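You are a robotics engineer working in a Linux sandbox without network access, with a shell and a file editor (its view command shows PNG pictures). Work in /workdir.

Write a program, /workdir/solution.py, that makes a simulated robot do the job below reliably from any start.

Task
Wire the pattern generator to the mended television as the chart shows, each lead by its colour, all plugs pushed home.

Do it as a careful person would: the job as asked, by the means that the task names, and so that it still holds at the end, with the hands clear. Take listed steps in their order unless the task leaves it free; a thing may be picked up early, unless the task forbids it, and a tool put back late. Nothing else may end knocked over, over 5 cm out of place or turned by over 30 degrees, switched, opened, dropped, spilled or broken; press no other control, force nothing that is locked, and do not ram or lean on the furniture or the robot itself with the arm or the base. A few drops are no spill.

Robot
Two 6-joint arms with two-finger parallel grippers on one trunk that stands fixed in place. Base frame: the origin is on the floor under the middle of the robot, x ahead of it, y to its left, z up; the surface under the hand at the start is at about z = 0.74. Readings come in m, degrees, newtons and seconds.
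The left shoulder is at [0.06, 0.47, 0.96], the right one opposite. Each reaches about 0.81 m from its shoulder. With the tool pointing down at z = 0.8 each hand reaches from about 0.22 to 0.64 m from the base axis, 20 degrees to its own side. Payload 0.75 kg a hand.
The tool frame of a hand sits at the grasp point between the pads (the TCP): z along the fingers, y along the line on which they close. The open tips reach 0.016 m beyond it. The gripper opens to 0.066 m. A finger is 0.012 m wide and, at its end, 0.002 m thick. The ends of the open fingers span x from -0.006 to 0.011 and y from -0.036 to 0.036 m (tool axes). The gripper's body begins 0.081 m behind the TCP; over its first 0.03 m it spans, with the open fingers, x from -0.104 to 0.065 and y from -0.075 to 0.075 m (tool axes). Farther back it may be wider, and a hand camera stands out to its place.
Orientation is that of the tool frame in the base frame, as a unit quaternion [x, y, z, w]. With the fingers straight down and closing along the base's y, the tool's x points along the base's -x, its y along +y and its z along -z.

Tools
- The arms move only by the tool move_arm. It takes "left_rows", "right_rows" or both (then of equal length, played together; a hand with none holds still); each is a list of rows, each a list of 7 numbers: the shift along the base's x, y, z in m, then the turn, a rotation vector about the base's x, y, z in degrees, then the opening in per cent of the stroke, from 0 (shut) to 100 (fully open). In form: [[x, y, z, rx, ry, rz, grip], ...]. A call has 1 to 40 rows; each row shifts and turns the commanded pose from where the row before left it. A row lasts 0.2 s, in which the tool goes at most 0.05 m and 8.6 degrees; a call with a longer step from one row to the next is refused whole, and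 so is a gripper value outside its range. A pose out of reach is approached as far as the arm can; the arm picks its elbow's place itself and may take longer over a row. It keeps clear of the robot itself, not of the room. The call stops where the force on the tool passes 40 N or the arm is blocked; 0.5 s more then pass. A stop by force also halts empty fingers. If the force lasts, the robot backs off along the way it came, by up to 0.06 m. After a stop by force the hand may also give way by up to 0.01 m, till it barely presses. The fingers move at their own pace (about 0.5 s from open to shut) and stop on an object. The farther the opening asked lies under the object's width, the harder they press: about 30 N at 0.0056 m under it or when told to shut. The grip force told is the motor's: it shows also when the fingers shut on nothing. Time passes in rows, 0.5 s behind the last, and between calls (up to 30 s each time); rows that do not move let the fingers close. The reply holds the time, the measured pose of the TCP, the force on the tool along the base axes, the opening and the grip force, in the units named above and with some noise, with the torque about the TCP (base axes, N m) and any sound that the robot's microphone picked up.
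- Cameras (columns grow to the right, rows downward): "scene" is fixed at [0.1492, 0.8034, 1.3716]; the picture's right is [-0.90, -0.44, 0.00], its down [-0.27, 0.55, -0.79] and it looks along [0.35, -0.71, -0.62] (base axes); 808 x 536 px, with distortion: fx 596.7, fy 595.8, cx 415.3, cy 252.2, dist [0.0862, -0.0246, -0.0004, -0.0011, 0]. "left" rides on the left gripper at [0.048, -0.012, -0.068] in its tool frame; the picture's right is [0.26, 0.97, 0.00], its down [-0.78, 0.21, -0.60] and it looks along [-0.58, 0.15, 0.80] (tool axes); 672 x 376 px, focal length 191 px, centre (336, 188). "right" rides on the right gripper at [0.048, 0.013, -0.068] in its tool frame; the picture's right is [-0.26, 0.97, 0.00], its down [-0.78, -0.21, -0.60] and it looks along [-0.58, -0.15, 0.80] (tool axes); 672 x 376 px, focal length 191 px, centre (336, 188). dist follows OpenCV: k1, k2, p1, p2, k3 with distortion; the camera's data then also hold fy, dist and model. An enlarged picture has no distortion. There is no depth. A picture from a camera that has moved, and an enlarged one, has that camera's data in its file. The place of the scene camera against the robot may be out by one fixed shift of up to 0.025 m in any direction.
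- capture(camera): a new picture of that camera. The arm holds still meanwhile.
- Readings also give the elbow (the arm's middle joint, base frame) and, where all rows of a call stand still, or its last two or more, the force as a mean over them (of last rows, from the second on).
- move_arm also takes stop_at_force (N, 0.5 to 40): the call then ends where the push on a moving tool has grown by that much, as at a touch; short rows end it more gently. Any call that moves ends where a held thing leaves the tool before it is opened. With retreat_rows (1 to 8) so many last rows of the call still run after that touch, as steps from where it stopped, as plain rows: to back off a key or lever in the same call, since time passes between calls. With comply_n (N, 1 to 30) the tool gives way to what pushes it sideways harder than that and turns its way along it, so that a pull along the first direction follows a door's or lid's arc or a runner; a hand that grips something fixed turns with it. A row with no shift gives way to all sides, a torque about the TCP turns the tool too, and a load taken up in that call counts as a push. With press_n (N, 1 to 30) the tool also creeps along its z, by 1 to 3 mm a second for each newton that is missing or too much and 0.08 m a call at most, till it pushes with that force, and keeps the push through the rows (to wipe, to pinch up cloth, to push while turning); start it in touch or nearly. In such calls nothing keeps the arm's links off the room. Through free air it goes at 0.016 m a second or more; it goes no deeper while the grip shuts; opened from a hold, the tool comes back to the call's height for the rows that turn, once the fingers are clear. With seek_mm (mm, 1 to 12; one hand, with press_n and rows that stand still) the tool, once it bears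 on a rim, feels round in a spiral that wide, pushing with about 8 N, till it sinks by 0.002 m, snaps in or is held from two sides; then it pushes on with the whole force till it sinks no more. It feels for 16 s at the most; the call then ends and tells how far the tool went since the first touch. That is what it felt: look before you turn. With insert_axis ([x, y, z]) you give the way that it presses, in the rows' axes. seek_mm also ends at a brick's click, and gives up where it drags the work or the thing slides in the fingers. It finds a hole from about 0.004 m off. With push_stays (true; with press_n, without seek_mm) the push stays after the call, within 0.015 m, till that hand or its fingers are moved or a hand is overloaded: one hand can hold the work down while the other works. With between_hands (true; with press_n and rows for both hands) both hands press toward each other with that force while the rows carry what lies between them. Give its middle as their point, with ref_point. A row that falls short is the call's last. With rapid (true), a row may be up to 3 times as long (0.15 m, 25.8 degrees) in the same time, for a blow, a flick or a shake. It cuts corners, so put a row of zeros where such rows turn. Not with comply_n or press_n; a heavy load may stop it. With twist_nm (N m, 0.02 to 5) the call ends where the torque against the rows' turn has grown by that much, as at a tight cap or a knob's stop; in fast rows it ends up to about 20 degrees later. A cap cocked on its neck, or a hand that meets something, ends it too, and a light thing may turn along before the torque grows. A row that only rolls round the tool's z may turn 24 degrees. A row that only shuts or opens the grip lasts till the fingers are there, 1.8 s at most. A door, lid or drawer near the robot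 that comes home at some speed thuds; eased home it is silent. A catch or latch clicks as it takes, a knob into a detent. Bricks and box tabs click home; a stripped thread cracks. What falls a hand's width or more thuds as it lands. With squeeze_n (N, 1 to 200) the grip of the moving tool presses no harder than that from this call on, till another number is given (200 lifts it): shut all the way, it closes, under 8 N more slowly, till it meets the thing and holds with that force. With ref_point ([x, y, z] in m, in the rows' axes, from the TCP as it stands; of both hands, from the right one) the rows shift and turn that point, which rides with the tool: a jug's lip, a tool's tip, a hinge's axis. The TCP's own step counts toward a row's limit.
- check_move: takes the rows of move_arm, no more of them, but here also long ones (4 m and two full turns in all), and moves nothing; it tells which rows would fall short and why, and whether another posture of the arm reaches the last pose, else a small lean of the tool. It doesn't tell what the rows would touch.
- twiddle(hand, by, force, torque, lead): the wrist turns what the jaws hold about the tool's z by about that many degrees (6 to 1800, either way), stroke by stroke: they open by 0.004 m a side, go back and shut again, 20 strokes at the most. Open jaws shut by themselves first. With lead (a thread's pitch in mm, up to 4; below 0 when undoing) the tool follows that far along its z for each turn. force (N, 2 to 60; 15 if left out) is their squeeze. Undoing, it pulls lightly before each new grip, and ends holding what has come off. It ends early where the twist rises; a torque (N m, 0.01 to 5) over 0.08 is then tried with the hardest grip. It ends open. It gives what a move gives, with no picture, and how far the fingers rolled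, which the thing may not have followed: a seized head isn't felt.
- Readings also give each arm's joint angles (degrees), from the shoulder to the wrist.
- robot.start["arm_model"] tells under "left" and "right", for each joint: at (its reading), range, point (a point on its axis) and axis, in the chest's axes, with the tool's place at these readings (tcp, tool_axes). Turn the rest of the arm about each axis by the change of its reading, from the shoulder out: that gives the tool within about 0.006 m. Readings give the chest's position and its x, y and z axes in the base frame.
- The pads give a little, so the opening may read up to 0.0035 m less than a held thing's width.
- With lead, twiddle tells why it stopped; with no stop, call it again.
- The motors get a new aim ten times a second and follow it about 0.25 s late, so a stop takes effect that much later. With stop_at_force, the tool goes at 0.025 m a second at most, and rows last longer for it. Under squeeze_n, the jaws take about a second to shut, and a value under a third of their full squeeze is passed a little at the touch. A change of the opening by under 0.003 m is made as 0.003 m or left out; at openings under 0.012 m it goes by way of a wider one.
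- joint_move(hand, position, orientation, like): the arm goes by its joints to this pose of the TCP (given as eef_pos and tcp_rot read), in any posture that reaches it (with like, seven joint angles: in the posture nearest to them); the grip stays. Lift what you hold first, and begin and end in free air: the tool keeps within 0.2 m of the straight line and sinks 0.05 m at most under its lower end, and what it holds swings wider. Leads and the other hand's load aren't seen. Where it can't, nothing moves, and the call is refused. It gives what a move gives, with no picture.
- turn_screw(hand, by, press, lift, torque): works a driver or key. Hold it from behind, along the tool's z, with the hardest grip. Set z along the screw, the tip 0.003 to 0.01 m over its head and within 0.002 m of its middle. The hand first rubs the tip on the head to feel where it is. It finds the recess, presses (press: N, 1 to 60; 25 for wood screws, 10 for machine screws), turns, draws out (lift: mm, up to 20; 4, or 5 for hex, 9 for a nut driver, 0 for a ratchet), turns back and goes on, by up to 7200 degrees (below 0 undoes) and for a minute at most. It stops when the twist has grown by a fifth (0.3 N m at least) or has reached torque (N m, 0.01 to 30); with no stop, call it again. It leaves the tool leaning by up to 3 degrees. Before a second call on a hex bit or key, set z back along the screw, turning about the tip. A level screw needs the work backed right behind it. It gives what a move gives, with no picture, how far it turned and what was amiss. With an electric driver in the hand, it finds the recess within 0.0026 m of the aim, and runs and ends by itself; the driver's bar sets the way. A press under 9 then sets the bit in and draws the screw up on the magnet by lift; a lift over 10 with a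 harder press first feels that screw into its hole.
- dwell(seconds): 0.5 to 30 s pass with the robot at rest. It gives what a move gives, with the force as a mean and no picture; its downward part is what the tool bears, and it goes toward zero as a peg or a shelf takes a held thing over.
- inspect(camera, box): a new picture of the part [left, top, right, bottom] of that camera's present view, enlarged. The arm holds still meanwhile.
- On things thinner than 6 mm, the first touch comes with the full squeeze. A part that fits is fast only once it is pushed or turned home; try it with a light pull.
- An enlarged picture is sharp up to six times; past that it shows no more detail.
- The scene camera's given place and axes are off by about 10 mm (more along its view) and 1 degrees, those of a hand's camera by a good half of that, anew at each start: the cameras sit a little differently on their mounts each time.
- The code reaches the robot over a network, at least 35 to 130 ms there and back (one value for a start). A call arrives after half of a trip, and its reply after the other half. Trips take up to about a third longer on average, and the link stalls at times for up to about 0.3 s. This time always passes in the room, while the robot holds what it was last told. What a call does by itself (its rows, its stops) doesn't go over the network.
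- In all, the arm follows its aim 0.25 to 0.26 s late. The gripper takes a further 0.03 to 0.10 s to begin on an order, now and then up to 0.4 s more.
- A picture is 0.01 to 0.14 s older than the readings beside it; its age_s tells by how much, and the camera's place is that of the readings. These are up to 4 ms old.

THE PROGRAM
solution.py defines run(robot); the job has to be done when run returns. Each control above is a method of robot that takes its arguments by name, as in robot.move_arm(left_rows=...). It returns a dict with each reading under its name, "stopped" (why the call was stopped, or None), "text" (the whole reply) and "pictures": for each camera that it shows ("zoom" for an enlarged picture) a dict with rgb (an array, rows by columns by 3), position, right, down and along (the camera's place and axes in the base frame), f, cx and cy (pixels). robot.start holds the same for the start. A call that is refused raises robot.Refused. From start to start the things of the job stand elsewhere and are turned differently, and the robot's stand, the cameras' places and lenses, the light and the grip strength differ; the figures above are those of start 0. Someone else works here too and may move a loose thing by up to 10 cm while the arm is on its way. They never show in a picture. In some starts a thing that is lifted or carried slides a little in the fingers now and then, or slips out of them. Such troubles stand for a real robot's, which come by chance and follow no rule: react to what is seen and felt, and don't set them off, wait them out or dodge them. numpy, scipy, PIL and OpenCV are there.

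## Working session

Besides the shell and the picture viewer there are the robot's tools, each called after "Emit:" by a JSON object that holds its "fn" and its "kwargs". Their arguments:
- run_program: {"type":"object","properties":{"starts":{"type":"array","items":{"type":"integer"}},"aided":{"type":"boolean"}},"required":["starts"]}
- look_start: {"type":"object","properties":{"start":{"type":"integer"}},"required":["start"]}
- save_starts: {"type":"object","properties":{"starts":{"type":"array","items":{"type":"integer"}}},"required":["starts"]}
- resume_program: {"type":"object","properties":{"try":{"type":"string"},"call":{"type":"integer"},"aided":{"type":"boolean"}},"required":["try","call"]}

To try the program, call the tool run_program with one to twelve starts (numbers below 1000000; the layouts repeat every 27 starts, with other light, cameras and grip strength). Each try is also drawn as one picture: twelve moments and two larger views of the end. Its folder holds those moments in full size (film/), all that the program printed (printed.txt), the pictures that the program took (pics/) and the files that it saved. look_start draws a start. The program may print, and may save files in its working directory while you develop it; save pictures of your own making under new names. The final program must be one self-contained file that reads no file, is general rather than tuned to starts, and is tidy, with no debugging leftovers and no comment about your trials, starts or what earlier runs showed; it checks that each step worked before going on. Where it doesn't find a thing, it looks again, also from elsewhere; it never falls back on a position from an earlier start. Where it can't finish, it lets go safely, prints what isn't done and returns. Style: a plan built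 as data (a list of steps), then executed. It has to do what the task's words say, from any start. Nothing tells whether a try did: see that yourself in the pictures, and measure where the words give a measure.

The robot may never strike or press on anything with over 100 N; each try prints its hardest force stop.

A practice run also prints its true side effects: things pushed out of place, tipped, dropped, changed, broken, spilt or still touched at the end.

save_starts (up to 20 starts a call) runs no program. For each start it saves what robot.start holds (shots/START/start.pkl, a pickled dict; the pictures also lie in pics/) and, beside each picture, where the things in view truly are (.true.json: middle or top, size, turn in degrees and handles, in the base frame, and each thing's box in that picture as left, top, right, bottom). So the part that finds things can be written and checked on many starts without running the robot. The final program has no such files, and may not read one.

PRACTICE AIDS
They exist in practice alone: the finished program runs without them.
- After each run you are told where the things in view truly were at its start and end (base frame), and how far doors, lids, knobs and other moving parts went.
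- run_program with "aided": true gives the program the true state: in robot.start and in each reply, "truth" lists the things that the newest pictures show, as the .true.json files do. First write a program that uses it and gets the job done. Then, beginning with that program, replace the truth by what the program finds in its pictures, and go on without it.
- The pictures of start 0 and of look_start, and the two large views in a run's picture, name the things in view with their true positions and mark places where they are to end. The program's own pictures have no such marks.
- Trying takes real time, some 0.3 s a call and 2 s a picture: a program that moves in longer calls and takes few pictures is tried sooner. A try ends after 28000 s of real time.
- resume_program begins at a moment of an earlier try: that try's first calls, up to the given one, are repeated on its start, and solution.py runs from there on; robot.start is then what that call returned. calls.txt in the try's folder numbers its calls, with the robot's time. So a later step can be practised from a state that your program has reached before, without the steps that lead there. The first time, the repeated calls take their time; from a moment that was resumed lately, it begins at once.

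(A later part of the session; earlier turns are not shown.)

View /tmp/a.png

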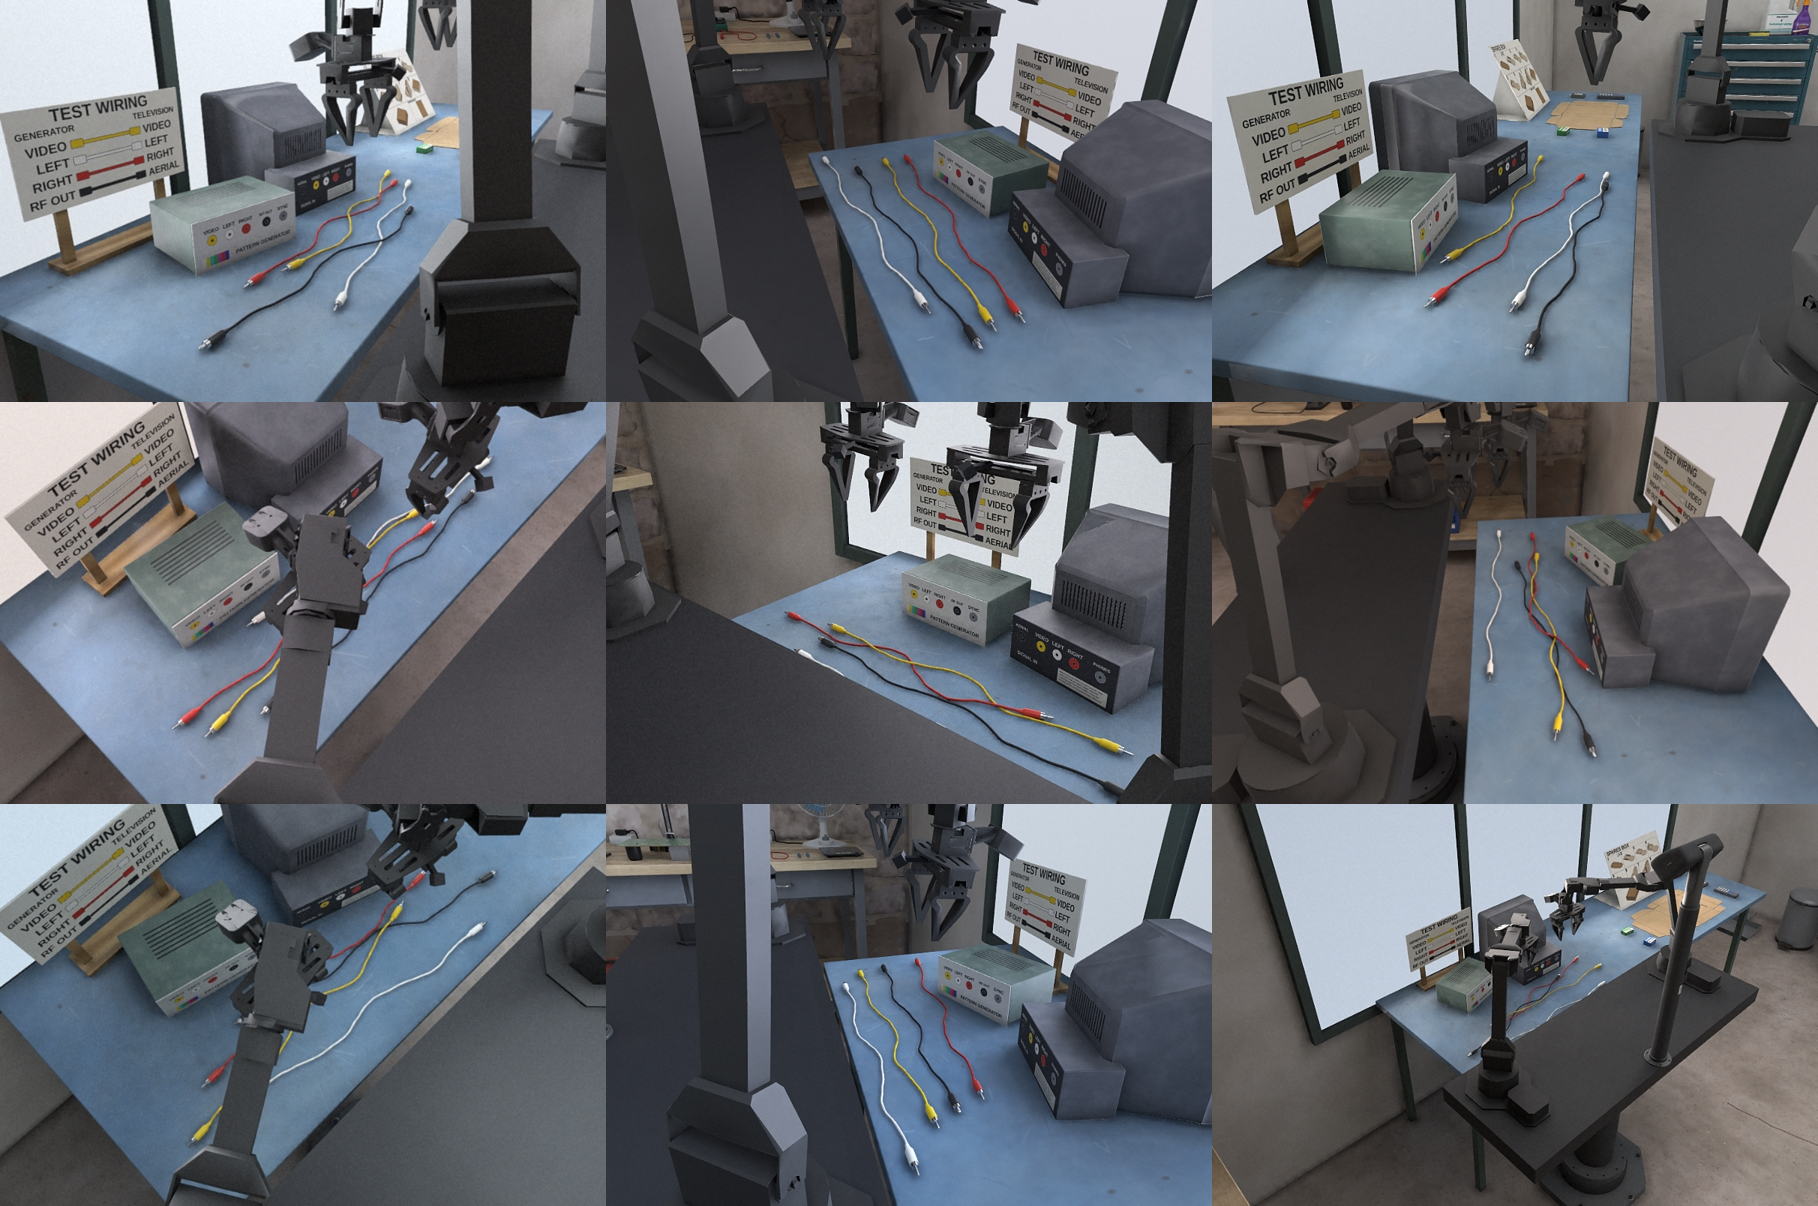

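View /tmp/b.png

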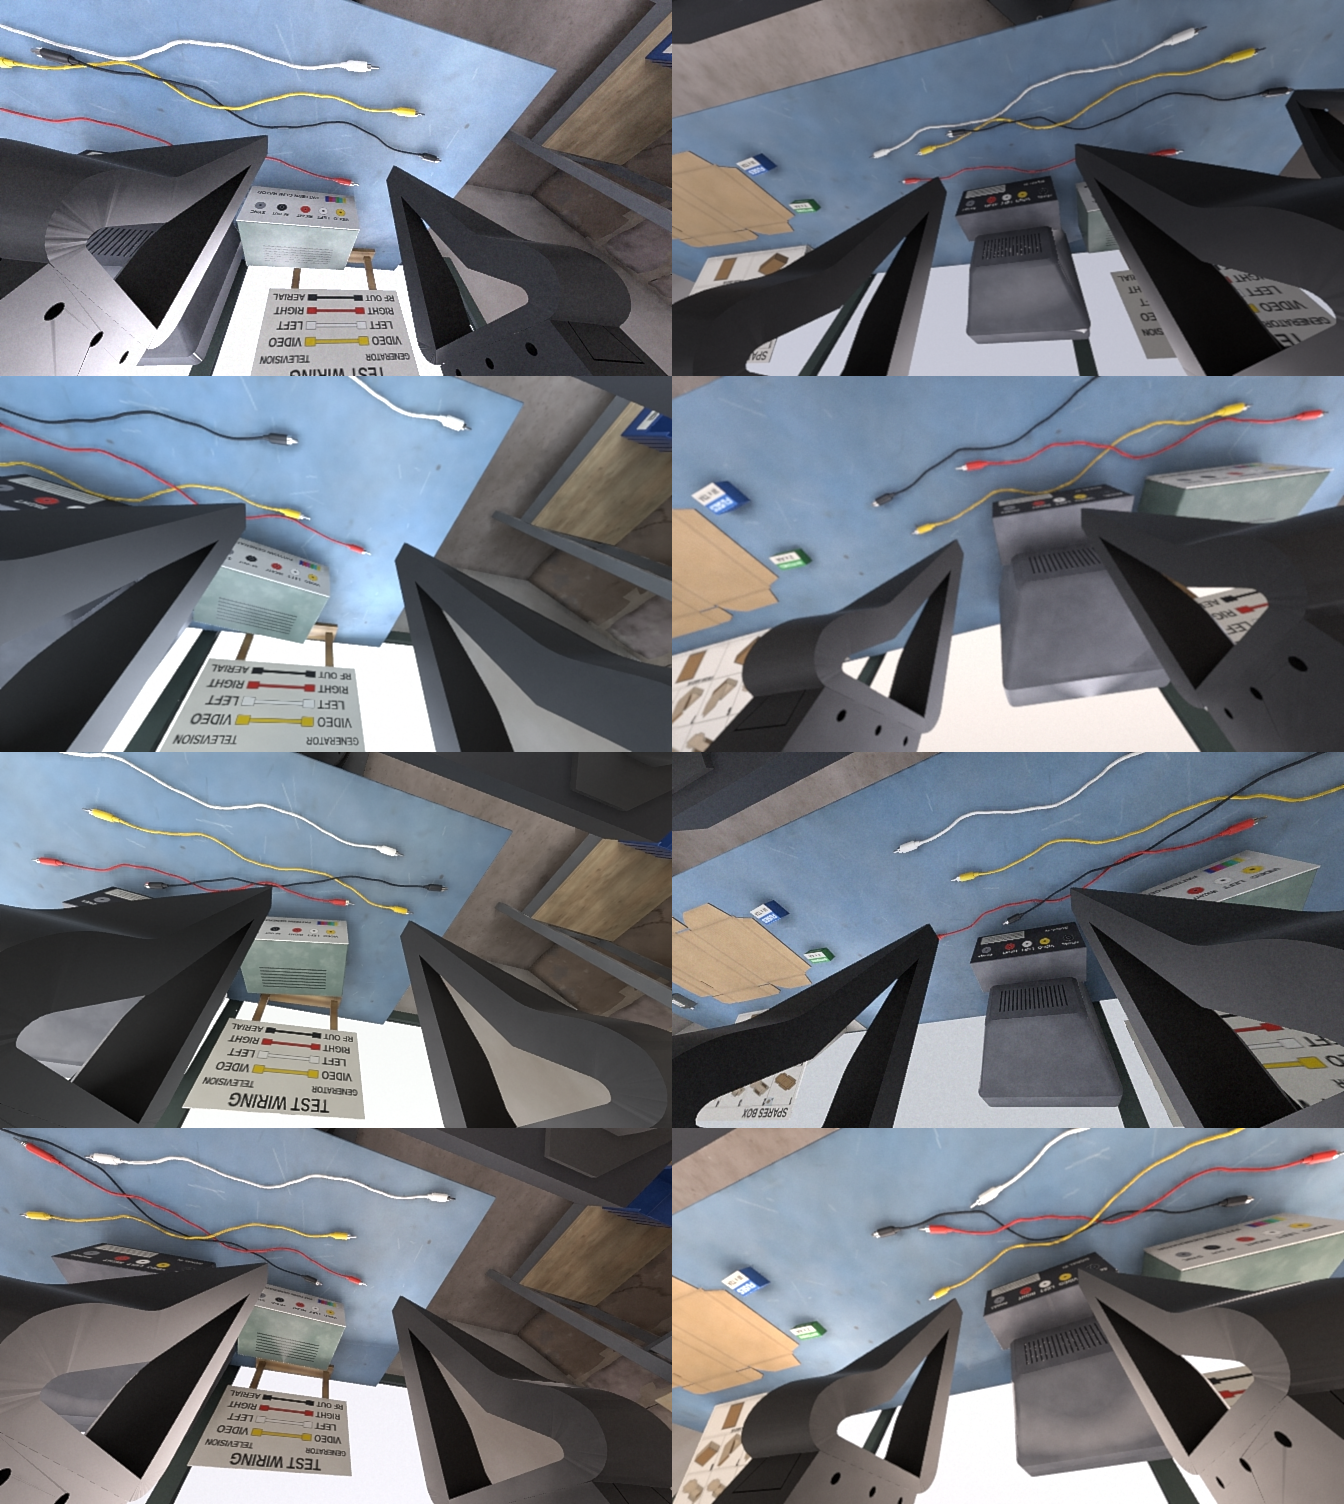

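```bash
mkdir -p /workdir/dev; cd /workdir; cat > dev/lib0.py <<'E'
import numpy as np, pickle, json
from scipy.spatial.transform import Rotation as Rot
def Rz(a): return Rot.from_euler('z',a,degrees=True).as_matrix()
def Ry(a): return Rot.from_euler('y',a,degrees=True).as_matrix()
def Rx(a): return Rot.from_euler('x',a,degrees=True).as_matrix()
DOWN=np.diag([-1.,1,-1])
def tool(yaw,tilt,roll=0): return Rz(yaw)@Rx(roll)@Ry(-tilt)@DOWN
class B:
    def __init__(s,robot):
        s.r=robot; s.last=robot.start; s.log=[]; s.n=0
        s.cmd={h:s.pose(h) for h in('left','right')}
        s.grip={h:100 for h in('left','right')}
    def pose(s,h): return np.array(s.last[h+'_eef_pos']),Rot.from_quat(s.last[h+'_tcp_rot']).as_matrix()
    def call(s,name,tag='',**k):
        r=getattr(s.r,name)(**k); s.n+=1
        if 'left_eef_pos' in r: s.last=r
        s.log.append((name,tag,k,r))
        return r
    def rows(s,h,p,R,g,n):
        p0,R0=s.cmd[h]
        dp=(p-p0)/n; dr=np.degrees(Rot.from_matrix(R@R0.T).as_rotvec())/n
        return [[*map(float,dp),*map(float,dr),float(g)]]*n
    def go(s,tag='',step=.03,still=1,opts={},**t):
        n=1
        for h,(p,R,g) in t.items():
            p0,R0=s.cmd[h]
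            n=max(n,int(np.ceil(np.linalg.norm(p-p0)/step)),int(np.ceil(np.degrees(Rot.from_matrix(R@R0.T).magnitude())/7)))
        k={}
        for h,(p,R,g) in t.items():
            k[h+'_rows']=s.rows(h,np.array(p),R,g,n)+[[0,0,0,0,0,0,float(g)]]*still; s.cmd[h]=(np.array(p,float),R); s.grip[h]=g
        r=s.call('move_arm',tag,**k,**opts)
        for h in t: s.show(h,tag)
        return r
    def show(s,h,tag=''):
        p,R=s.pose(h); pc,Rc=s.cmd[h]; r=s.last
        print(s.n,tag,h,'t',r['t'],'p',p,'err mm',np.round((p-pc)*1e3,1),'rot',np.round(np.degrees(Rot.from_matrix(R@Rc.T).as_rotvec()),1),'F',r[h+'_ft_force'],'w',r[h+'_grip_width'],r[h+'_finger_force'],r['stopped'])
    def save(s): pickle.dump(s.log,open('log.pkl','wb'))
def thing(r,name):
    return [t for t in r['truth'] if t['name']==name]
E
cat > dev/e1.py <<'E'
def run(robot):
    b=B(robot)
    print(robot.start.keys()); print(type(robot.start['truth']), robot.start['truth'])
    try:
        gen=np.array([.581,.176,.80]); gy=20; tv=np.array([.627,-.111,.80]); ty=-1
        gp=gen-Rz(gy)@[.076,0,0]; tp=tv-Rz(ty)@[.136,0,0]
        r=b.go('a',left=(gp-Rz(gy)@[.12,0,-.05],tool(gy,25),100),right=(tp-Rz(ty)@[.12,0,-.05],tool(ty,25),100))
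        print(r['text']); print(r.keys(), r['pictures'].keys())
        for h in('left','right'):
            r=b.call('capture',camera=h); print(r['text'])
        r=b.go('b',left=(gp-Rz(gy)@[.06,0,-.02],tool(gy,25),100),right=(tp-Rz(ty)@[.06,0,-.02],tool(ty,25),100))
        for h in('left','right'):
            r=b.call('capture',camera=h)
            r=b.call('inspect',camera=h,box=[186,80,486,280]); print(r['text'],{k:(v.shape if k=='rgb' else v) for k,v in r['pictures']['zoom'].items()})
        r=b.call('capture',camera='scene')
        r=b.go('c',left=(gp-Rz(gy)@[.06,0,-.02],tool(gy,25),18),right=(tp-Rz(ty)@[.06,0,-.02],tool(ty,25),0),still=5)
        for h in('left','right'):
            r=b.call('capture',camera=h)
        r=b.go('up',left=(np.array([.35,.25,.92]),tool(0,0),100),right=(np.array([.35,-.2,.92]),tool(0,0),100))
        r=b.go('pl',left=(np.array([.336,.345,.80]),tool(88,25),45),right=(np.array([.413,-.25,.80]),tool(-89,25),45))
        for h in('left','right'):
            r=b.call('capture',camera=h)
            r=b.call('inspect',camera=h,box=[236,20,436,220])
        r=b.call('capture',camera='scene')
        print(r['truth'])
    finally: b.save()
E
cat dev/lib0.py dev/e1.py > solution.py
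```

```text
(no output)
```

Emit:
{"fn": "run_program", "kwargs": {"starts": [0], "aided": true}}

```text
start 0: the program ran to its end; ended at 13 s after 19 calls; force stops 0; side effects: none; picture: runs/003_start0/film.png
truly, at the start (base frame, m): yellow lead middle [0.325, 0.134, 0.743]; yellow plug middle [0.267, 0.413, 0.746], turned 5.0 degrees; yellow plug middle [0.372, -0.147, 0.746], turned 5.0 degrees; white lead middle [0.32, -0.074, 0.743]; white plug middle [0.279, 0.21, 0.746], turned -172.0 degrees; white plug middle [0.368, -0.359, 0.746], turned 7.0 degrees; red lead middle [0.414, 0.034, 0.742]; red plug middle [0.418, 0.325, 0.746], turned -179.0 degrees; red plug middle [0.413, -0.257, 0.746], turned -179.0 degrees; black lead middle [0.32, 0.067, 0.742]; black plug middle [0.336, 0.354, 0.747], turned -2.0 degrees; black plug middle [0.309, -0.219, 0.747], turned 0.0 degrees; pattern generator middle [0.581, 0.176, 0.788], turned -70.0 degrees; mended television middle [0.627, -0.111, 0.862], turned -91.0 degrees; wiring chart middle [0.747, 0.238, 0.88], turned -92.0 degrees
truly, at the end (base frame, m): yellow lead middle [0.325, 0.134, 0.743]; yellow plug middle [0.267, 0.413, 0.746], turned 5.0 degrees; white lead middle [0.32, -0.074, 0.743]; white plug middle [0.279, 0.21, 0.746], turned -172.0 degrees; white plug middle [0.368, -0.359, 0.746], turned 7.0 degrees; red lead middle [0.414, 0.034, 0.742]; red plug middle [0.418, 0.325, 0.746], turned -179.0 degrees; red plug middle [0.413, -0.257, 0.746], turned -179.0 degrees; black lead middle [0.32, 0.067, 0.742]; black plug middle [0.336, 0.354, 0.747], turned -2.0 degrees; black plug middle [0.309, -0.219, 0.747], turned 0.0 degrees; mended television middle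 [0.627, -0.111, 0.862], turned -91.0 degrees; pattern generator middle [0.581, 0.176, 0.788], turned -70.0 degrees; green battery pack middle [0.452, -0.64, 0.749], turned -95.0 degrees; blue fuse pack middle [0.322, -0.64, 0.751], turned -84.0 degrees; wiring chart middle [0.747, 0.238, 0.88], turned -92.0 degrees
ot [-1.1 -0.3  0.4] F [-6.2, -4.4, 1.8] w 0.0297 0.1 None
[{'name': 'yellow lead', 'centre': [0.325, 0.134, 0.743], 'corners': [[0.27, 0.388, 0.746], [0.37, -0.121, 0.746], [0.37, -0.121, 0.746], [0.27, 0.388, 0.746]], 'top_z': 0.746}, {'name': 'yellow plug', 'centre': [0.267, 0.413, 0.746], 'size': [0.012, 0.012, 0.056], 'yaw': 5.0, 'tilt': 90, 'foot_top_z': [0.74, 0.753]}, {'name': 'white lead', 'centre': [0.32, -0.074, 0.743], 'corners': [[0.282, 0.185, 0.746], [0.365, -0.333, 0.746], [0.365, -0.333, 0.746], [0.282, 0.185, 0.746]], 'top_z': 0.746}, {'name': 'white plug', 'centre': [0.279, 0.21, 0.746], 'size': [0.012, 0.012, 0.056], 'yaw': -172.0, 'tilt': 90, 'foot_top_z': [0.74, 0.753]}, {'name': 'white plug', 'centre': [0.368, -0.359, 0.746], 'size': [0.012, 0.012, 0.056], 'yaw': 7.0, 'tilt': 90, 'foot_top_z': [0.739, 0.753]}, {'name': 'red lead', 'centre': [0.414, 0.034, 0.742], 'corners': [[0.417, 0.299, 0.746], [0.413, -0.231, 0.746], [0.413, -0.231, 0.746], [0.417, 0.299, 0.746]], 'top_z': 0.746}, {'name': 'red plug', 'centre': [0.418, 0.325, 0.746], 'size': [0.012, 0.012, 0.056], 'yaw': -179.0, 'tilt': 90, 'foot_top_z': [0.74, 0.752]}, {'name': 'red plug', 'centre': [0.413, -0.257, 0.746], 'size': [0.012, 0.012, 0.056], 'yaw': -179.0, 'tilt': 90, 'foot_top_z': [0.74, 0.752]}, {'name': 'black lead', 'centre': [0.32, 0.067, 0.742], 'corners': [[0.309, -0.195, 0.747], [0.309, -0.195, 0.747], [0.336, 0.33, 0.747], [0.336, 0.33, 0.747]], 'top_z': 0.747},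 {'name': 'black plug', 'centre': [0.336, 0.354, 0.747], 'size': [0.014, 0.014, 0.052], 'yaw': -2.0, 'tilt': 90, 'foot_top_z': [0.74, 0.754]}, {'name': 'black plug', 'centre': [0.309, -0.219, 0.747], 'size': [0.014, 0.014, 0.052], 'yaw': 0.0, 'tilt': 90, 'foot_top_z': [0.74, 0.754]}, {'name': 'mended television', 'centre': [0.627, -0.111, 0.862], 'size': [0.264, 0.272, 0.244], 'yaw': -91.0, 'tilt': 0, 'foot_top_z': [0.74, 0.984]}, {'name': 'pattern generator', 'centre': [0.581, 0.176, 0.788], 'size': [0.22, 0.152, 0.095], 'yaw': -70.0, 'tilt': 0, 'foot_top_z': [0.74, 0.835]}, {'name': 'green battery pack', 'centre': [0.452, -0.64, 0.749], 'size': [0.055, 0.032, 0.018], 'yaw': -95.0, 'tilt': 0, 'foot_top_z': [0.74, 0.758]}, {'name': 'blue fuse pack', 'centre': [0.322, -0.64, 0.751], 'size': [0.05, 0.036, 0.022], 'yaw': -84.0, 'tilt': 0, 'foot_top_z': [0.74, 0.762]}, {'name': 'wiring chart', 'centre': [0.747, 0.238, 0.88], 'size': [0.32, 0.06, 0.28], 'yaw': -92.0, 'tilt': 0, 'foot_top_z': [0.74, 1.02]}]
```

```bash
cd /workdir/runs/003_start0; ls . pics; grep -v "^\[{\|^<class" printed.txt | cut -c1-600; cat calls.txt | cut -c1-150
```

```text
.:
calls.txt
film
film.png
log.pkl
pics
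printed.txt
solution.py

pics:
000_left.json
000_left.png
000_right.json
000_right.png
000_scene.json
000_scene.png
002_left.json
002_left.png
003_right.json
003_right.png
005_left.json
005_left.png
006_zoom.json
006_zoom.png
007_right.json
007_right.png
008_zoom.json
008_zoom.png
009_scene.json
009_scene.png
011_left.json
011_left.png
012_right.json
012_right.png
016_left.json
016_left.png
017_zoom.json
017_zoom.png
018_right.json
018_right.png
019_zoom.json
019_zoom.png
020_scene.json
020_scene.png
dict_keys(['stopped', 'text', 't', 'left_eef_pos', 'left_tcp_rot', 'left_ft_force', 'left_ft_torque', 'left_grip_width', 'left_finger_force', 'left_joint angles', 'left_elbow', 'right_eef_pos', 'right_tcp_rot', 'right_ft_force', 'right_ft_torque', 'right_grip_width', 'right_finger_force', 'right_joint angles', 'right_elbow', 'chest position', 'chest axes', 'truth', 'pictures', 'arm_model'])
1 a left t 2.4 p [0.3945 0.1132 0.8505] err mm [-2.3  4.2  0.5] rot [ 0.6 -0.2 -0.2] F [-5.3, 7.2, 2.1] w 0.066 0.1 None
1 a right t 2.4 p [ 0.3706 -0.1082  0.8568] err mm [-0.4 -1.7  6.8] rot [ 0.3 -0.2  0. ] F [0.7, 0.9, 2.4] w 0.066 0.0 None
t: 2.4
left_eef_pos: [0.3945, 0.1132, 0.8505]
left_tcp_rot: [-0.167, 0.961, 0.042, 0.216]
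left_ft_force: [-5.3, 7.2, 2.1]
left_ft_torque: [0.18, 0.12, 0.16]
left_grip_width: 0.066
left_finger_force: 0.1
left_joint angles: [56.7, 31.2, 0.0, 89.8, -30.0, 57.0, 92.6]
left_elbow: [0.173, 0.2969, 1.186]
right_eef_pos: [0.3706, -0.1082, 0.8568]
right_tcp_rot: [0.009, 0.976, 0.001, 0.218]
right_ft_force: [0.7, 0.9, 2.4]
right_ft_torque: [-0.14, 0.11, -0.1]
right_grip_width: 0.066
right_finger_force: 0.0
right_joint angles: [58.1, 24.7, 0.0, 99.8, -30.3, 45.7, 78.6]
right_elbow: [0.155, -0.318, 1.2081]
left joints allow a turn about the tool's z of: [260.0, -80.0]
right joints allow a turn about the tool's z of: [90.0, -250.0]
chest position: [-0.0, -0.0001, 0.96]
chest axes: [[1.0, 0.0, 0.0], [0.0, 1.0, 0.0], [0.0, 0.0, 1.0]]
dict_keys(['stopped', 'text', 't', 'left_eef_pos', 'left_tcp_rot', 'left_ft_force', 'left_ft_torque', 'left_grip_width', 'left_finger_force', 'left_joint angles', 'left_elbow', 'right_eef_pos', 'right_tcp_rot', 'right_ft_force', 'right_ft_torque', 'right_grip_width', 'right_finger_force', 'right_joint angles', 'right_elbow', "left joints allow a turn about the tool's z of", "right joints allow a turn about the tool's z of", 'chest position', 'chest axes', 'truth', 'pictures']) dict_keys([])
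taken
taken
4 b left t 4.0 p [0.4493 0.1328 0.82  ] err mm [-3.9  3.3 -0. ] rot [ 0.3 -0.2  0.2] F [-5.8, 5.4, 2.7] w 0.066 0.0 None
4 b right t 4.0 p [ 0.4268 -0.1127  0.8226] err mm [-4.2 -5.1  2.6] rot [-0.1  0.   0. ] F [-4.2, -6.1, 2.5] w 0.066 0.0 None
1.88 times; it has an f, cx and cy of its own {'position': array([0.387 , 0.0964, 0.8604]), 'right': array([-0.5531,  0.8265, -0.1052]), 'down': array([0.3488, 0.3443, 0.8717]), 'along': array([ 0.7566,  0.4454, -0.4787]), 'f': 358.3, 'cx': 336.0, 'cy': 203.0, 'age_s': 0.034, 'rgb': (376, 672, 3)}
1.88 times; it has an f, cx and cy of its own {'position': array([ 0.3554, -0.0995,  0.8647]), 'right': array([0.2464, 0.9634, 0.1055]), 'down': array([ 0.45  , -0.2102,  0.8679]), 'along': array([ 0.8584, -0.1664, -0.4853]), 'f': 358.3, 'cx': 336.0, 'cy': 203.0, 'age_s': 0.045, 'rgb': (376, 672, 3)}
10 c left t 6.6 p [0.4496 0.1323 0.8195] err mm [-3.6  2.8 -0.5] rot [ 0.4 -0.3  0.1] F [-5.1, 5.6, 1.9] w 0.0119 0.1 None
10 c right t 6.6 p [ 0.4273 -0.1116  0.8228] err mm [-3.7 -4.   2.8] rot [-0.1  0.   0.4] F [-2.9, -4.4, 2.2] w 0.0 23.6 None
13 up left t 9.0 p [0.3502 0.2486 0.9165] err mm [ 0.2 -1.4 -3.5] rot [0.3 0.  0.1] F [6.4, -5.2, -2.6] w 0.0657 0.2 None
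13 up right t 9.0 p [ 0.3475 -0.2004  0.9182] err mm [-2.5 -0.4 -1.8] rot [-0.1  0.3  0.1] F [5.8, 5.6, -1.6] w 0.0657 0.2 None
14 pl left t 12.6 p [0.3348 0.3446 0.8046] err mm [-1.2 -0.4  4.6] rot [ 0.9 -0.4 -0.6] F [-2.6, 2.1, 1.8] w 0.0297 0.1 None
14 pl right t 12.6 p [ 0.4079 -0.2512  0.8041] err mm [-5.1 -1.2  4.1] rot [-1.1 -0.3  0.4] F [-6.2, -4.4, 1.8] w 0.0297 0.1 None
1 2.4 s move_arm
2 2.5 s capture
3 2.6 s capture
4 4.0 s move_arm
5 4.0 s capture
6 4.1 s inspect
7 4.2 s capture
8 4.3 s inspect
9 4.4 s capture
10 6.6 s move_arm
11 6.7 s capture
12 6.8 s capture
13 9.0 s move_arm
14 12.6 s move_arm
15 12.6 s capture
16 12.7 s inspect
17 12.8 s capture
18 12.9 s inspect
19 13.0 s capture
```

```bash
cd /workdir; cat > dev/mont.py <<'E'
import sys
from PIL import Image
def mont(files,out,cols=2,scale=1.0):
    ims=[Image.open(f).convert('RGB') for f in files]
    w=max(i.width for i in ims);h=max(i.height for i in ims)
    W=Image.new('RGB',(w*cols,h*((len(ims)+cols-1)//cols)))
    for k,i in enumerate(ims): W.paste(i,((k%cols)*w,(k//cols)*h))
    if scale!=1: W=W.resize((int(W.width*scale),int(W.height*scale)),Image.LANCZOS)
    W.save(out)
if __name__=='__main__':
    mont(sys.argv[4:],sys.argv[1],int(sys.argv[2]),float(sys.argv[3]))
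E
cd runs/003_start0/pics; python3 /workdir/dev/mont.py /tmp/a.png 2 1 005_left.png 007_right.png 006_zoom.png 008_zoom.png 011_left.png 012_right.png;  python3 /workdir/dev/mont.py /tmp/b.png 2 1 016_left.png 018_right.png 017_zoom.png 019_zoom.png 009_scene.png 020_scene.png
```

```text
(no output)
```

View /tmp/a.png

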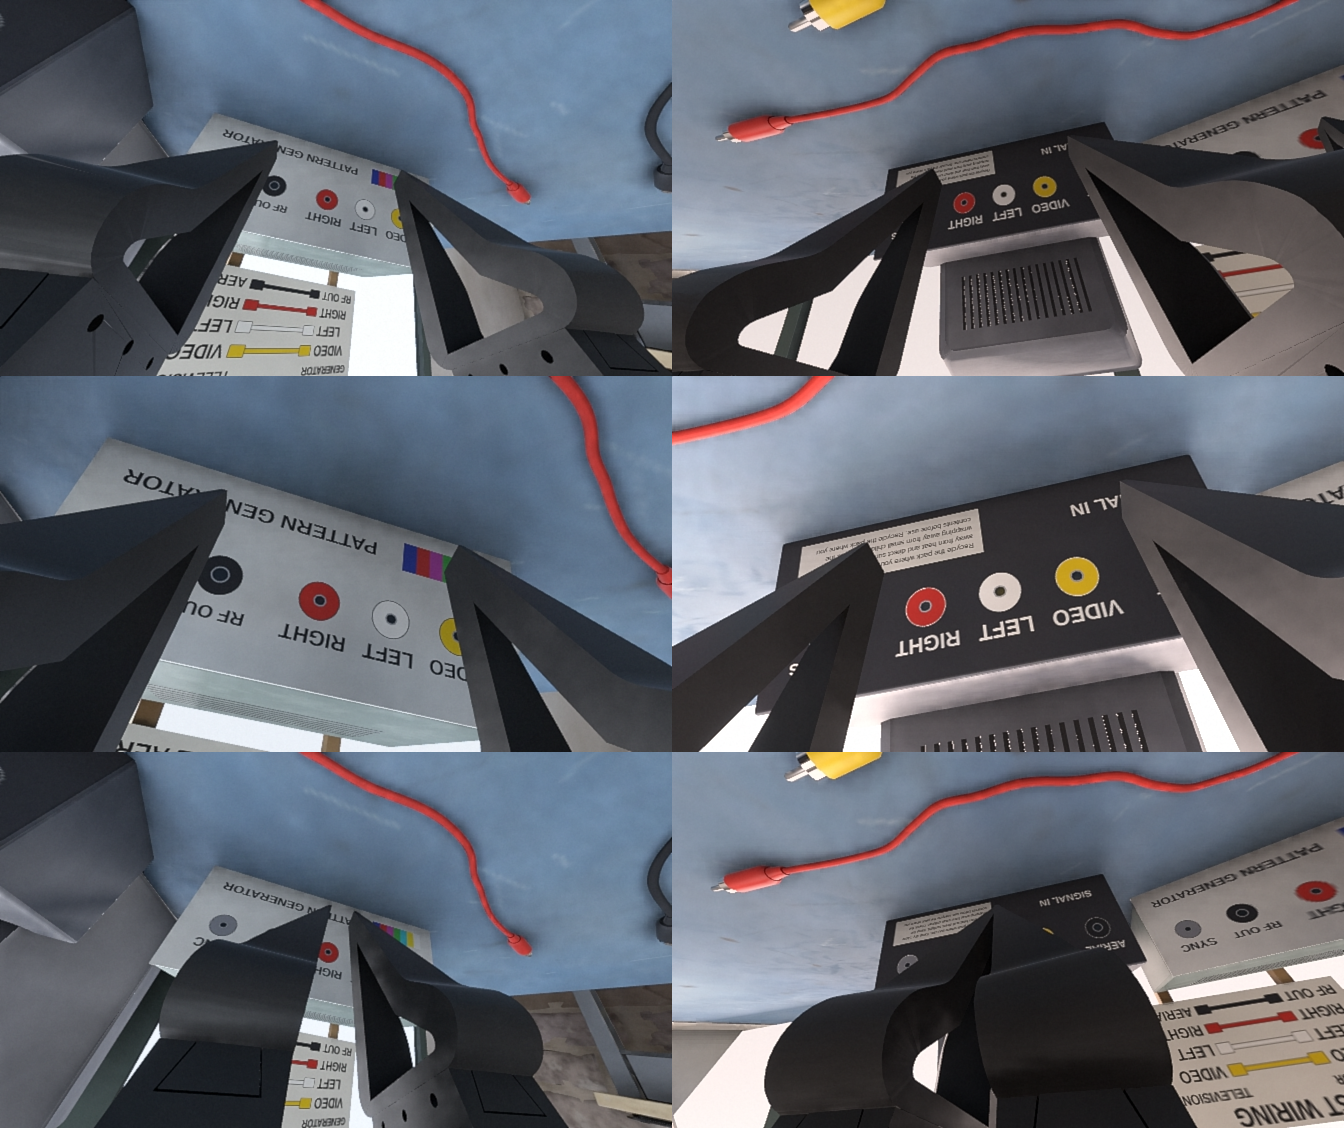

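View /tmp/b.png

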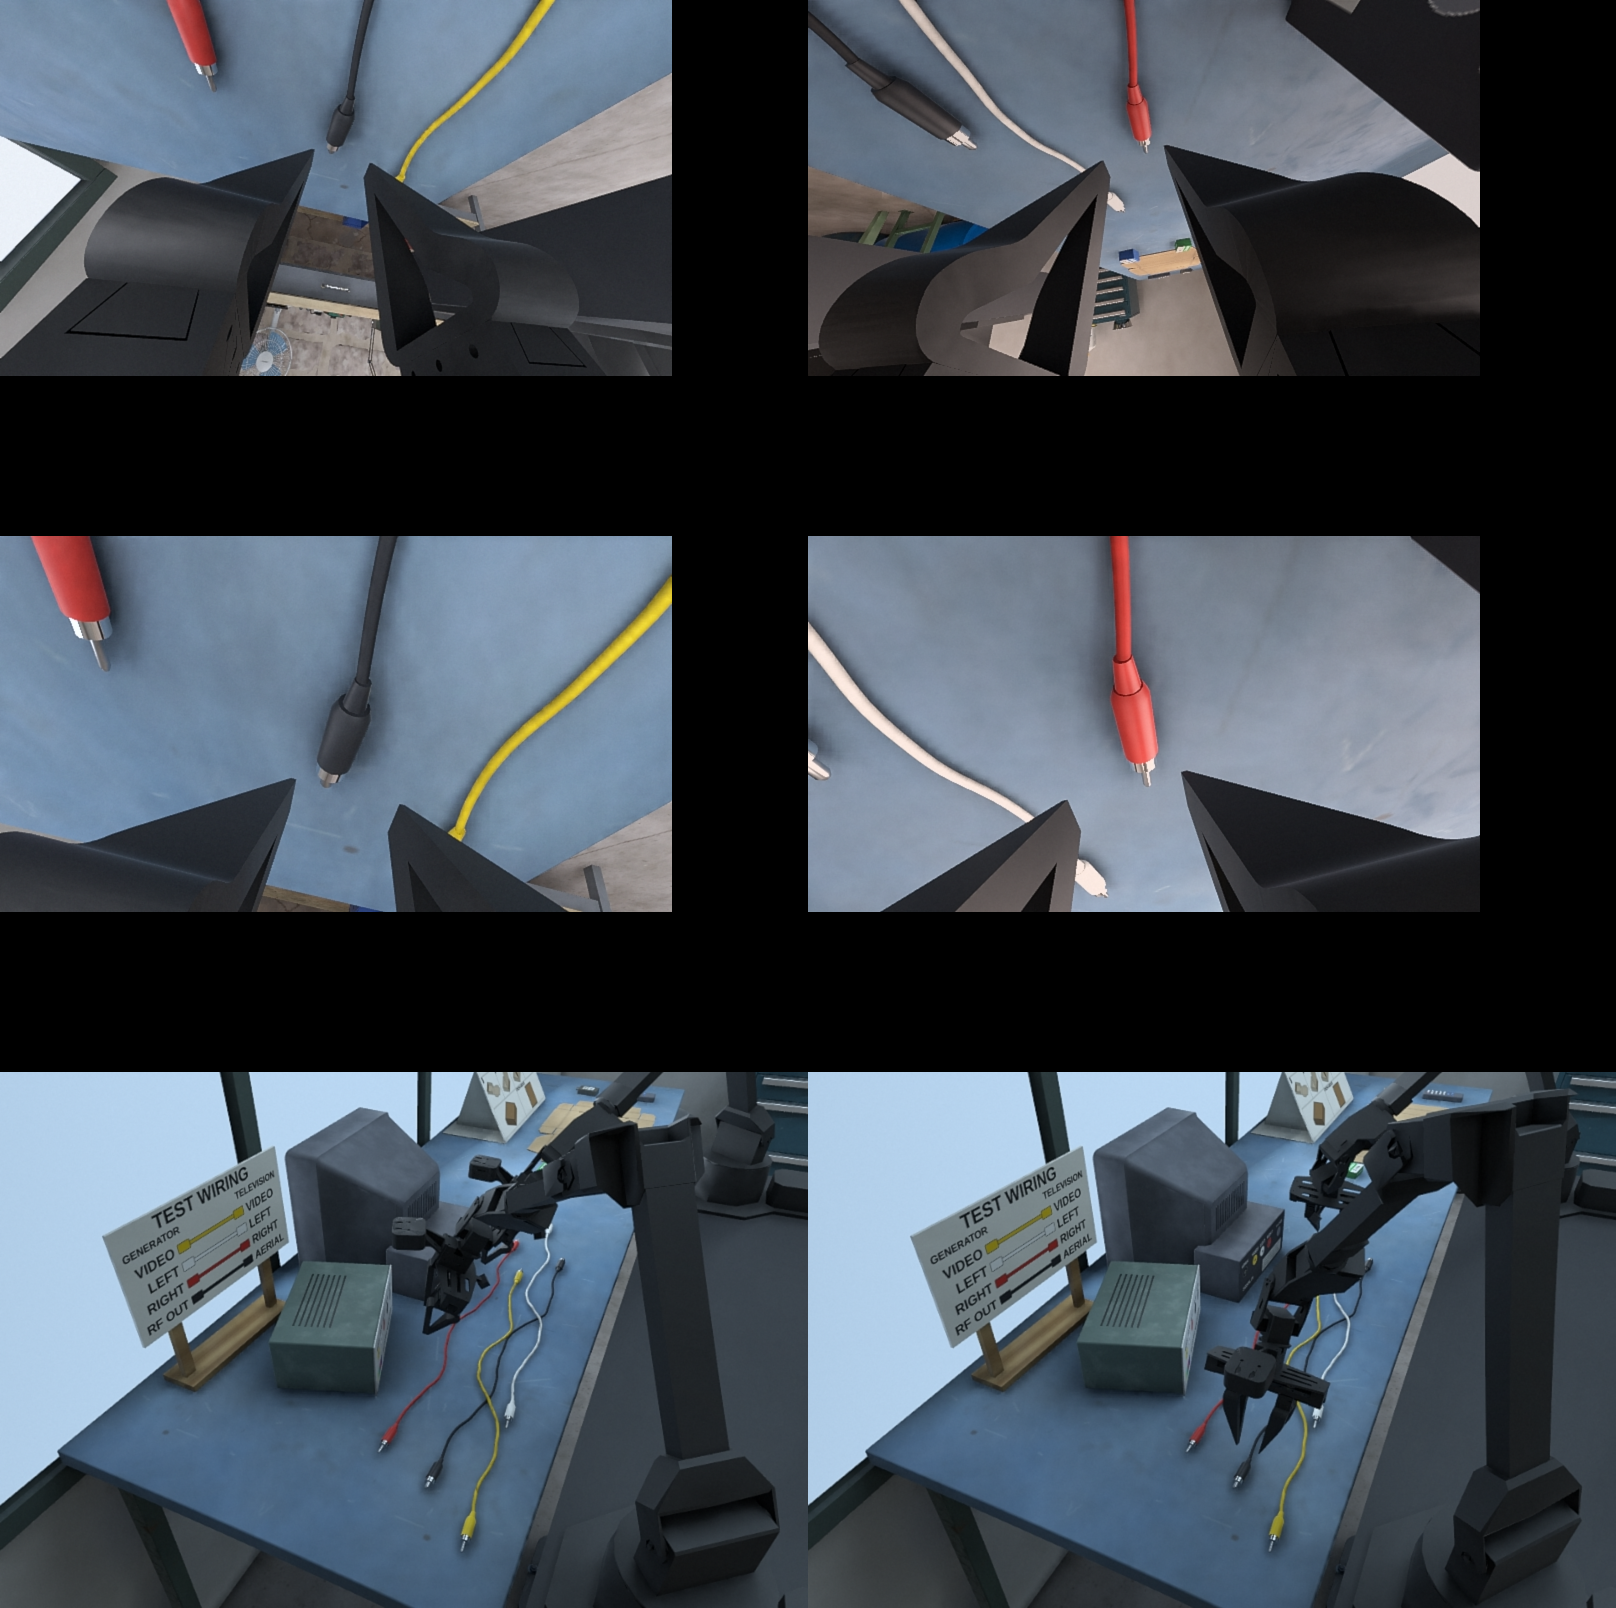

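```bash
cd /workdir; cat > dev/kin.py <<'E'
import numpy as np,pickle
from scipy.spatial.transform import Rotation as Rot
from lib0 import *
class Arm:
    def __init__(s,m,chest=(0,0,.96)):
        s.at=np.array(m['at']);s.pt=np.array(m['point'])+chest;s.ax=np.array(m['axis']);s.tcp=np.array(m['tcp'])+chest
        s.R0=np.array(m['tool_axes']).T; s.R0=Rot.from_matrix(s.R0).as_matrix(); s.rng=np.array(m['range']); s.J=[0,1,3,4,5,6]
    def fk(s,q):
        R=np.eye(3);t=np.zeros(3);A=[];P=[]
        for j in s.J:
            a=R@s.ax[j];p=R@s.pt[j]+t;A.append(a);P.append(p)
            Q=Rot.from_rotvec(a/np.linalg.norm(a)*np.radians(q[j]-s.at[j])).as_matrix()
            R=Q@R;t=Q@(t-p)+p
        p=R@s.tcp+t
        Jm=np.array([np.r_[np.cross(a,p-c),a] for a,c in zip(A,P)]).T
        return p,R@s.R0,Jm,P
    def ik(s,p,R,q):
        q=np.array(q,float)
        for i in range(100):
            pp,RR,Jm,_=s.fk(q)
            e=np.r_[p-pp,Rot.from_matrix(R@RR.T).as_rotvec()*.3]
            if np.linalg.norm(e)<1e-4: return q,True
            Jm[3:]*=.3
            d=np.degrees(Jm.T@np.linalg.solve(Jm@Jm.T+1e-4*np.eye(6),e)); d*=min(1,10/np.abs(d).max())
            q[s.J]+=d; q=np.clip(q,s.rng[:,0],s.rng[:,1])
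        return q,False
E
cd dev; python3 - <<'E'
from kin import *
np.set_printoptions(precision=3,suppress=True,linewidth=200)
for s in range(0,27,2):
    st=pickle.load(open(f'/workdir/shots/{s}/start.pkl','rb'))
    o=f'{s} '
    for h in('left','right'):
        p=np.array(st[h+'_eef_pos']);R=Rot.from_quat(st[h+'_tcp_rot']).as_matrix();c=st['pictures'][h]
        o+=f"{R.T@(c['position']-p)} {R.T@c['along']} {R.T@c['right']} | "
    print(o)
st=pickle.load(open(f'/workdir/shots/0/start.pkl','rb'))
def flip(yaw,tilt,roll=0): return tool(yaw,tilt,roll)@Rz(180)
for h,sg in(('left',1),('right',-1)):
    a=Arm(st['arm_model'][h])
    for nm,f,d in(('A',tool,0),('B',flip,-170)):
        for p,yaw in [((.47,.2,.81),15),((.49,-.05,.81),-10),((.45,-.15,.81),0),((.45,-.35,.81),-10),((.23,.38*sg,.755),90*sg),((.5,.1*sg,.755),80*sg),((.33,-.02*sg,.755),90*sg),((.47,.56*sg,.755),90*sg),((.35,.25*sg,.755),90*sg)]:
            q=a.at.copy(); q[6]+=d
            q,ok=a.ik(np.array(p),f(yaw,25),q)
            print(h,nm,p,yaw,np.round(q),ok)
E
```

```text
0 [ 0.047 -0.012 -0.067] [-0.576  0.153  0.803] [0.257 0.966 0.001] | [ 0.047  0.012 -0.068] [-0.575 -0.154  0.803] [-0.256  0.967  0.002] | 
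2 [ 0.047 -0.012 -0.067] [-0.577  0.152  0.802] [0.257 0.967 0.002] | [ 0.048  0.012 -0.068] [-0.578 -0.155  0.801] [-0.258  0.966  0.001] | 
4 [ 0.047 -0.013 -0.067] [-0.577  0.152  0.803] [0.256 0.967 0.001] | [ 0.048  0.013 -0.068] [-0.578 -0.154  0.801] [-0.256  0.967  0.001] | 
6 [ 0.05  -0.012 -0.066] [-0.576  0.154  0.803] [ 0.256  0.967 -0.001] | [ 0.047  0.013 -0.068] [-0.576 -0.153  0.803] [-0.257  0.967 -0.   ] | 
8 [ 0.047 -0.013 -0.067] [-0.576  0.153  0.803] [ 0.256  0.967 -0.001] | [ 0.048  0.012 -0.068] [-0.576 -0.153  0.803] [-0.257  0.966  0.   ] | 
10 [ 0.047 -0.012 -0.067] [-0.576  0.153  0.803] [ 0.256  0.967 -0.001] | [ 0.047  0.012 -0.068] [-0.577 -0.152  0.803] [-0.256  0.967 -0.001] | 
12 [ 0.047 -0.013 -0.067] [-0.578  0.154  0.801] [0.258 0.966 0.   ] | [ 0.048  0.012 -0.068] [-0.578 -0.153  0.802] [-0.255  0.967  0.   ] | 
14 [ 0.048 -0.012 -0.067] [-0.576  0.154  0.803] [ 0.257  0.966 -0.001] | [ 0.047  0.012 -0.068] [-0.576 -0.153  0.803] [-0.256  0.967  0.   ] | 
16 [ 0.048 -0.013 -0.068] [-0.576  0.154  0.803] [ 0.257  0.967 -0.001] | [ 0.048  0.014 -0.068] [-0.577 -0.154  0.802] [-0.257  0.967  0.   ] | 
18 [ 0.047 -0.013 -0.067] [-0.577  0.154  0.802] [ 0.257  0.966 -0.001] | [ 0.048  0.012 -0.068] [-0.578 -0.153  0.802] [-0.256  0.967 -0.   ] | 
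20 [ 0.047 -0.013 -0.068] [-0.577  0.154  0.802] [ 0.257  0.966 -0.001] | [ 0.046  0.011 -0.065] [-0.578 -0.153  0.802] [-0.256  0.967  0.   ] | 
22 [ 0.048 -0.013 -0.067] [-0.574  0.154  0.804] [ 0.258  0.966 -0.001] | [ 0.048  0.013 -0.069] [-0.575 -0.152  0.804] [-0.256  0.967  0.   ] | 
24 [ 0.048 -0.013 -0.067] [-0.577  0.153  0.803] [ 0.255  0.967 -0.001] | [ 0.047  0.013 -0.068] [-0.577 -0.154  0.802] [-0.258  0.966 -0.001] | 
26 [ 0.048 -0.013 -0.067] [-0.579  0.153  0.801] [0.256 0.967 0.   ] | [ 0.047  0.013 -0.068] [-0.579 -0.153  0.801] [-0.256  0.967 -0.001] | 
left A (0.47, 0.2, 0.81) 15 [ 42.  32.   0.  98. -33.  41.  80.] True
left A (0.49, -0.05, 0.81) -10 [ 56.  70.   0.  15. -18.  73.  48.] False
left A (0.45, -0.15, 0.81) 0 [ 64.  66.   0.  17. -22.  74.  66.] False
left A (0.45, -0.35, 0.81) -10 [ 69.  65.   0.  13. -20.  61.  61.] False
left A (0.23, 0.38, 0.755) 90 [ 46.  19.   0. 144. -28.  39. 161.] True
left A (0.5, 0.1, 0.755) 80 [ 47.  70.   0.   9. -20. 103. 124.] False
left A (0.33, -0.02, 0.755) 90 [ 65.  69.   0.  18. -11. 106. 154.] False
left A (0.47, 0.56, 0.755) 90 [ -1.  35.   0. 106. -37.  45. 117.] True
left A (0.35, 0.25, 0.755) 90 [ 46.  37.   0. 103. -20.  60. 149.] True
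left B (0.47, 0.2, 0.81) 15 [  42.   32.    0.   98.  -33.   41. -100.] True
left B (0.49, -0.05, 0.81) -10 [  56.   70.    0.   13.  -18.   74. -132.] False
left B (0.45, -0.15, 0.81) 0 [  64.   66.    0.   17.  -22.   74. -114.] False
left B (0.45, -0.35, 0.81) -10 [  69.   65.    0.   13.  -20.   61. -119.] False
left B (0.23, 0.38, 0.755) 90 [ 46.  19.   0. 144. -28.  39. -19.] True
left B (0.5, 0.1, 0.755) 80 [ 47.  70.   0.   7. -20. 104. -56.] False
left B (0.33, -0.02, 0.755) 90 [ 65.  70.   0.   5. -11. 113. -28.] False
left B (0.47, 0.56, 0.755) 90 [ -1.  35.   0. 106. -37.  45. -63.] True
left B (0.35, 0.25, 0.755) 90 [ 46.  37.   0. 103. -20.  60. -31.] True
right A (0.47, 0.2, 0.81) 15 [ 63.  70.   0.   5. -17.  72.  48.] False
right A (0.49, -0.05, 0.81) -10 [ 51.  53.   0.  58. -25.  60.  72.] True
right A (0.45, -0.15, 0.81) 0 [ 46.  32.   0.  97. -31.  37.  69.] True
right A (0.45, -0.35, 0.81) -10 [ 24.  18.   0. 124. -39.  22.  68.] True
right A (0.23, -0.38, 0.755) -90 [ 46.  19.   0. 144. -28.  39. 161.] True
right A (0.5, -0.1, 0.755) -80 [ 47.  70.   0.   7. -20. 104. 124.] False
right A (0.33, 0.02, 0.755) -90 [ 65.  70.   0.   8. -11. 111. 153.] False
right A (0.47, -0.56, 0.755) -90 [ -1.  35.   0. 106. -37.  45. 117.] True
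right A (0.35, -0.25, 0.755) -90 [ 46.  37.   0. 103. -20.  60. 149.] True
right B (0.47, 0.2, 0.81) 15 [  63.   70.    0.    5.  -17.   72. -131.] False
right B (0.49, -0.05, 0.81) -10 [  51.   53.    0.   58.  -25.   60. -108.] True
right B (0.45, -0.15, 0.81) 0 [  46.   32.    0.   97.  -31.   37. -111.] True
right B (0.45, -0.35, 0.81) -10 [  24.   18.    0.  124.  -40.   22. -111.] True
right B (0.23, -0.38, 0.755) -90 [ 46.  19.   0. 144. -28.  39. -19.] True
right B (0.5, -0.1, 0.755) -80 [ 47.  70.   0.  15. -20. 101. -55.] False
right B (0.33, 0.02, 0.755) -90 [ 65.  70.   0.  15. -11. 108. -27.] False
right B (0.47, -0.56, 0.755) -90 [ -1.  35.   0. 106. -37.  45. -63.] True
right B (0.35, -0.25, 0.755) -90 [ 46.  37.   0. 103. -20.  60. -31.] True
```

```bash
cd /workdir; cat >> dev/lib0.py <<'E'
def flip(yaw,tilt,roll=0): return tool(yaw,tilt,roll)@Rz(180)
def proj(c,P):
    d=np.asarray(P)-c['position']; z=d@c['along']
    return np.stack([c['cx']+c['f']*(d@c['right'])/z,c['cy']+c['f']*(d@c['down'])/z],-1)
E
cat > dev/e2.py <<'E'
def run(robot):
    b=B(robot)
    def zoom(h,P,half):
        c=b.call('capture',camera=h)['pictures'][h]
        u,v=proj(c,P); hv=half*376/672
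        b.call('inspect',camera=h,box=[int(max(0,u-half)),int(max(0,v-hv)),int(min(672,u+half)),int(min(376,v+hv))])
    try:
        gen=np.array([.581,.176,.79]); gy=20; tv=np.array([.627,-.111,.79]); ty=-1
        gp=gen-Rz(gy)@[.076,0,0]; tp=tv-Rz(ty)@[.136,0,0]
        L=np.array([.33,.25,.95]);Rr=np.array([.33,-.25,.95])
        b.go('t',left=(L,flip(90,0),100),right=(Rr,flip(-90,0),100))
        for h in('left','right'): b.call('capture',camera=h)
        b.go('t',left=(L,flip(20,30),100),right=(Rr,flip(0,30),100))
        for h in('left','right'): b.call('capture',camera=h)
        b.go('a',left=(gp-Rz(gy)@[.14,-.02,-.03],flip(gy,65),100),right=(tp-Rz(ty)@[.14,.03,-.03],flip(ty,65),100))
        zoom('left',gp,150);zoom('right',tp,150)
        b.call('capture',camera='scene')
        b.go('a',left=(gp-Rz(gy)@[.06,0,-.02],flip(gy,35),20),right=(tp-Rz(ty)@[.06,0,-.02],flip(ty,35),20))
        zoom('left',gp,200);zoom('right',tp,200)
        b.call('capture',camera='scene')
        b.go('up',left=(np.array([.38,.25,.90]),flip(20,35),100),right=(np.array([.38,-.2,.90]),flip(0,35),100))
        pl=np.array([.418,.325,.746]);pr=np.array([.413,-.257,.746])
        b.go('pl',left=(pl+[0,0,.10],flip(91,30),45),right=(pr+[0,0,.10],flip(-89,30),45))
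        zoom('left',pl,80);zoom('right',pr,80)
        b.go('pl',left=(pl+[0,-.01,.04],flip(91,30),45),right=(pr+[0,.01,.04],flip(-89,30),45))
        zoom('left',pl,100);zoom('right',pr,100)
        b.call('capture',camera='scene')
        c=b.last['pictures']['scene']; u,v=proj(c,pl+[0,0,.07])
        b.call('inspect',camera='scene',box=[int(u-150),int(v-100),int(u+150),int(v+100)])
    finally: b.save()
E
cat dev/lib0.py dev/e2.py > solution.py
```

```text
(no output)
```

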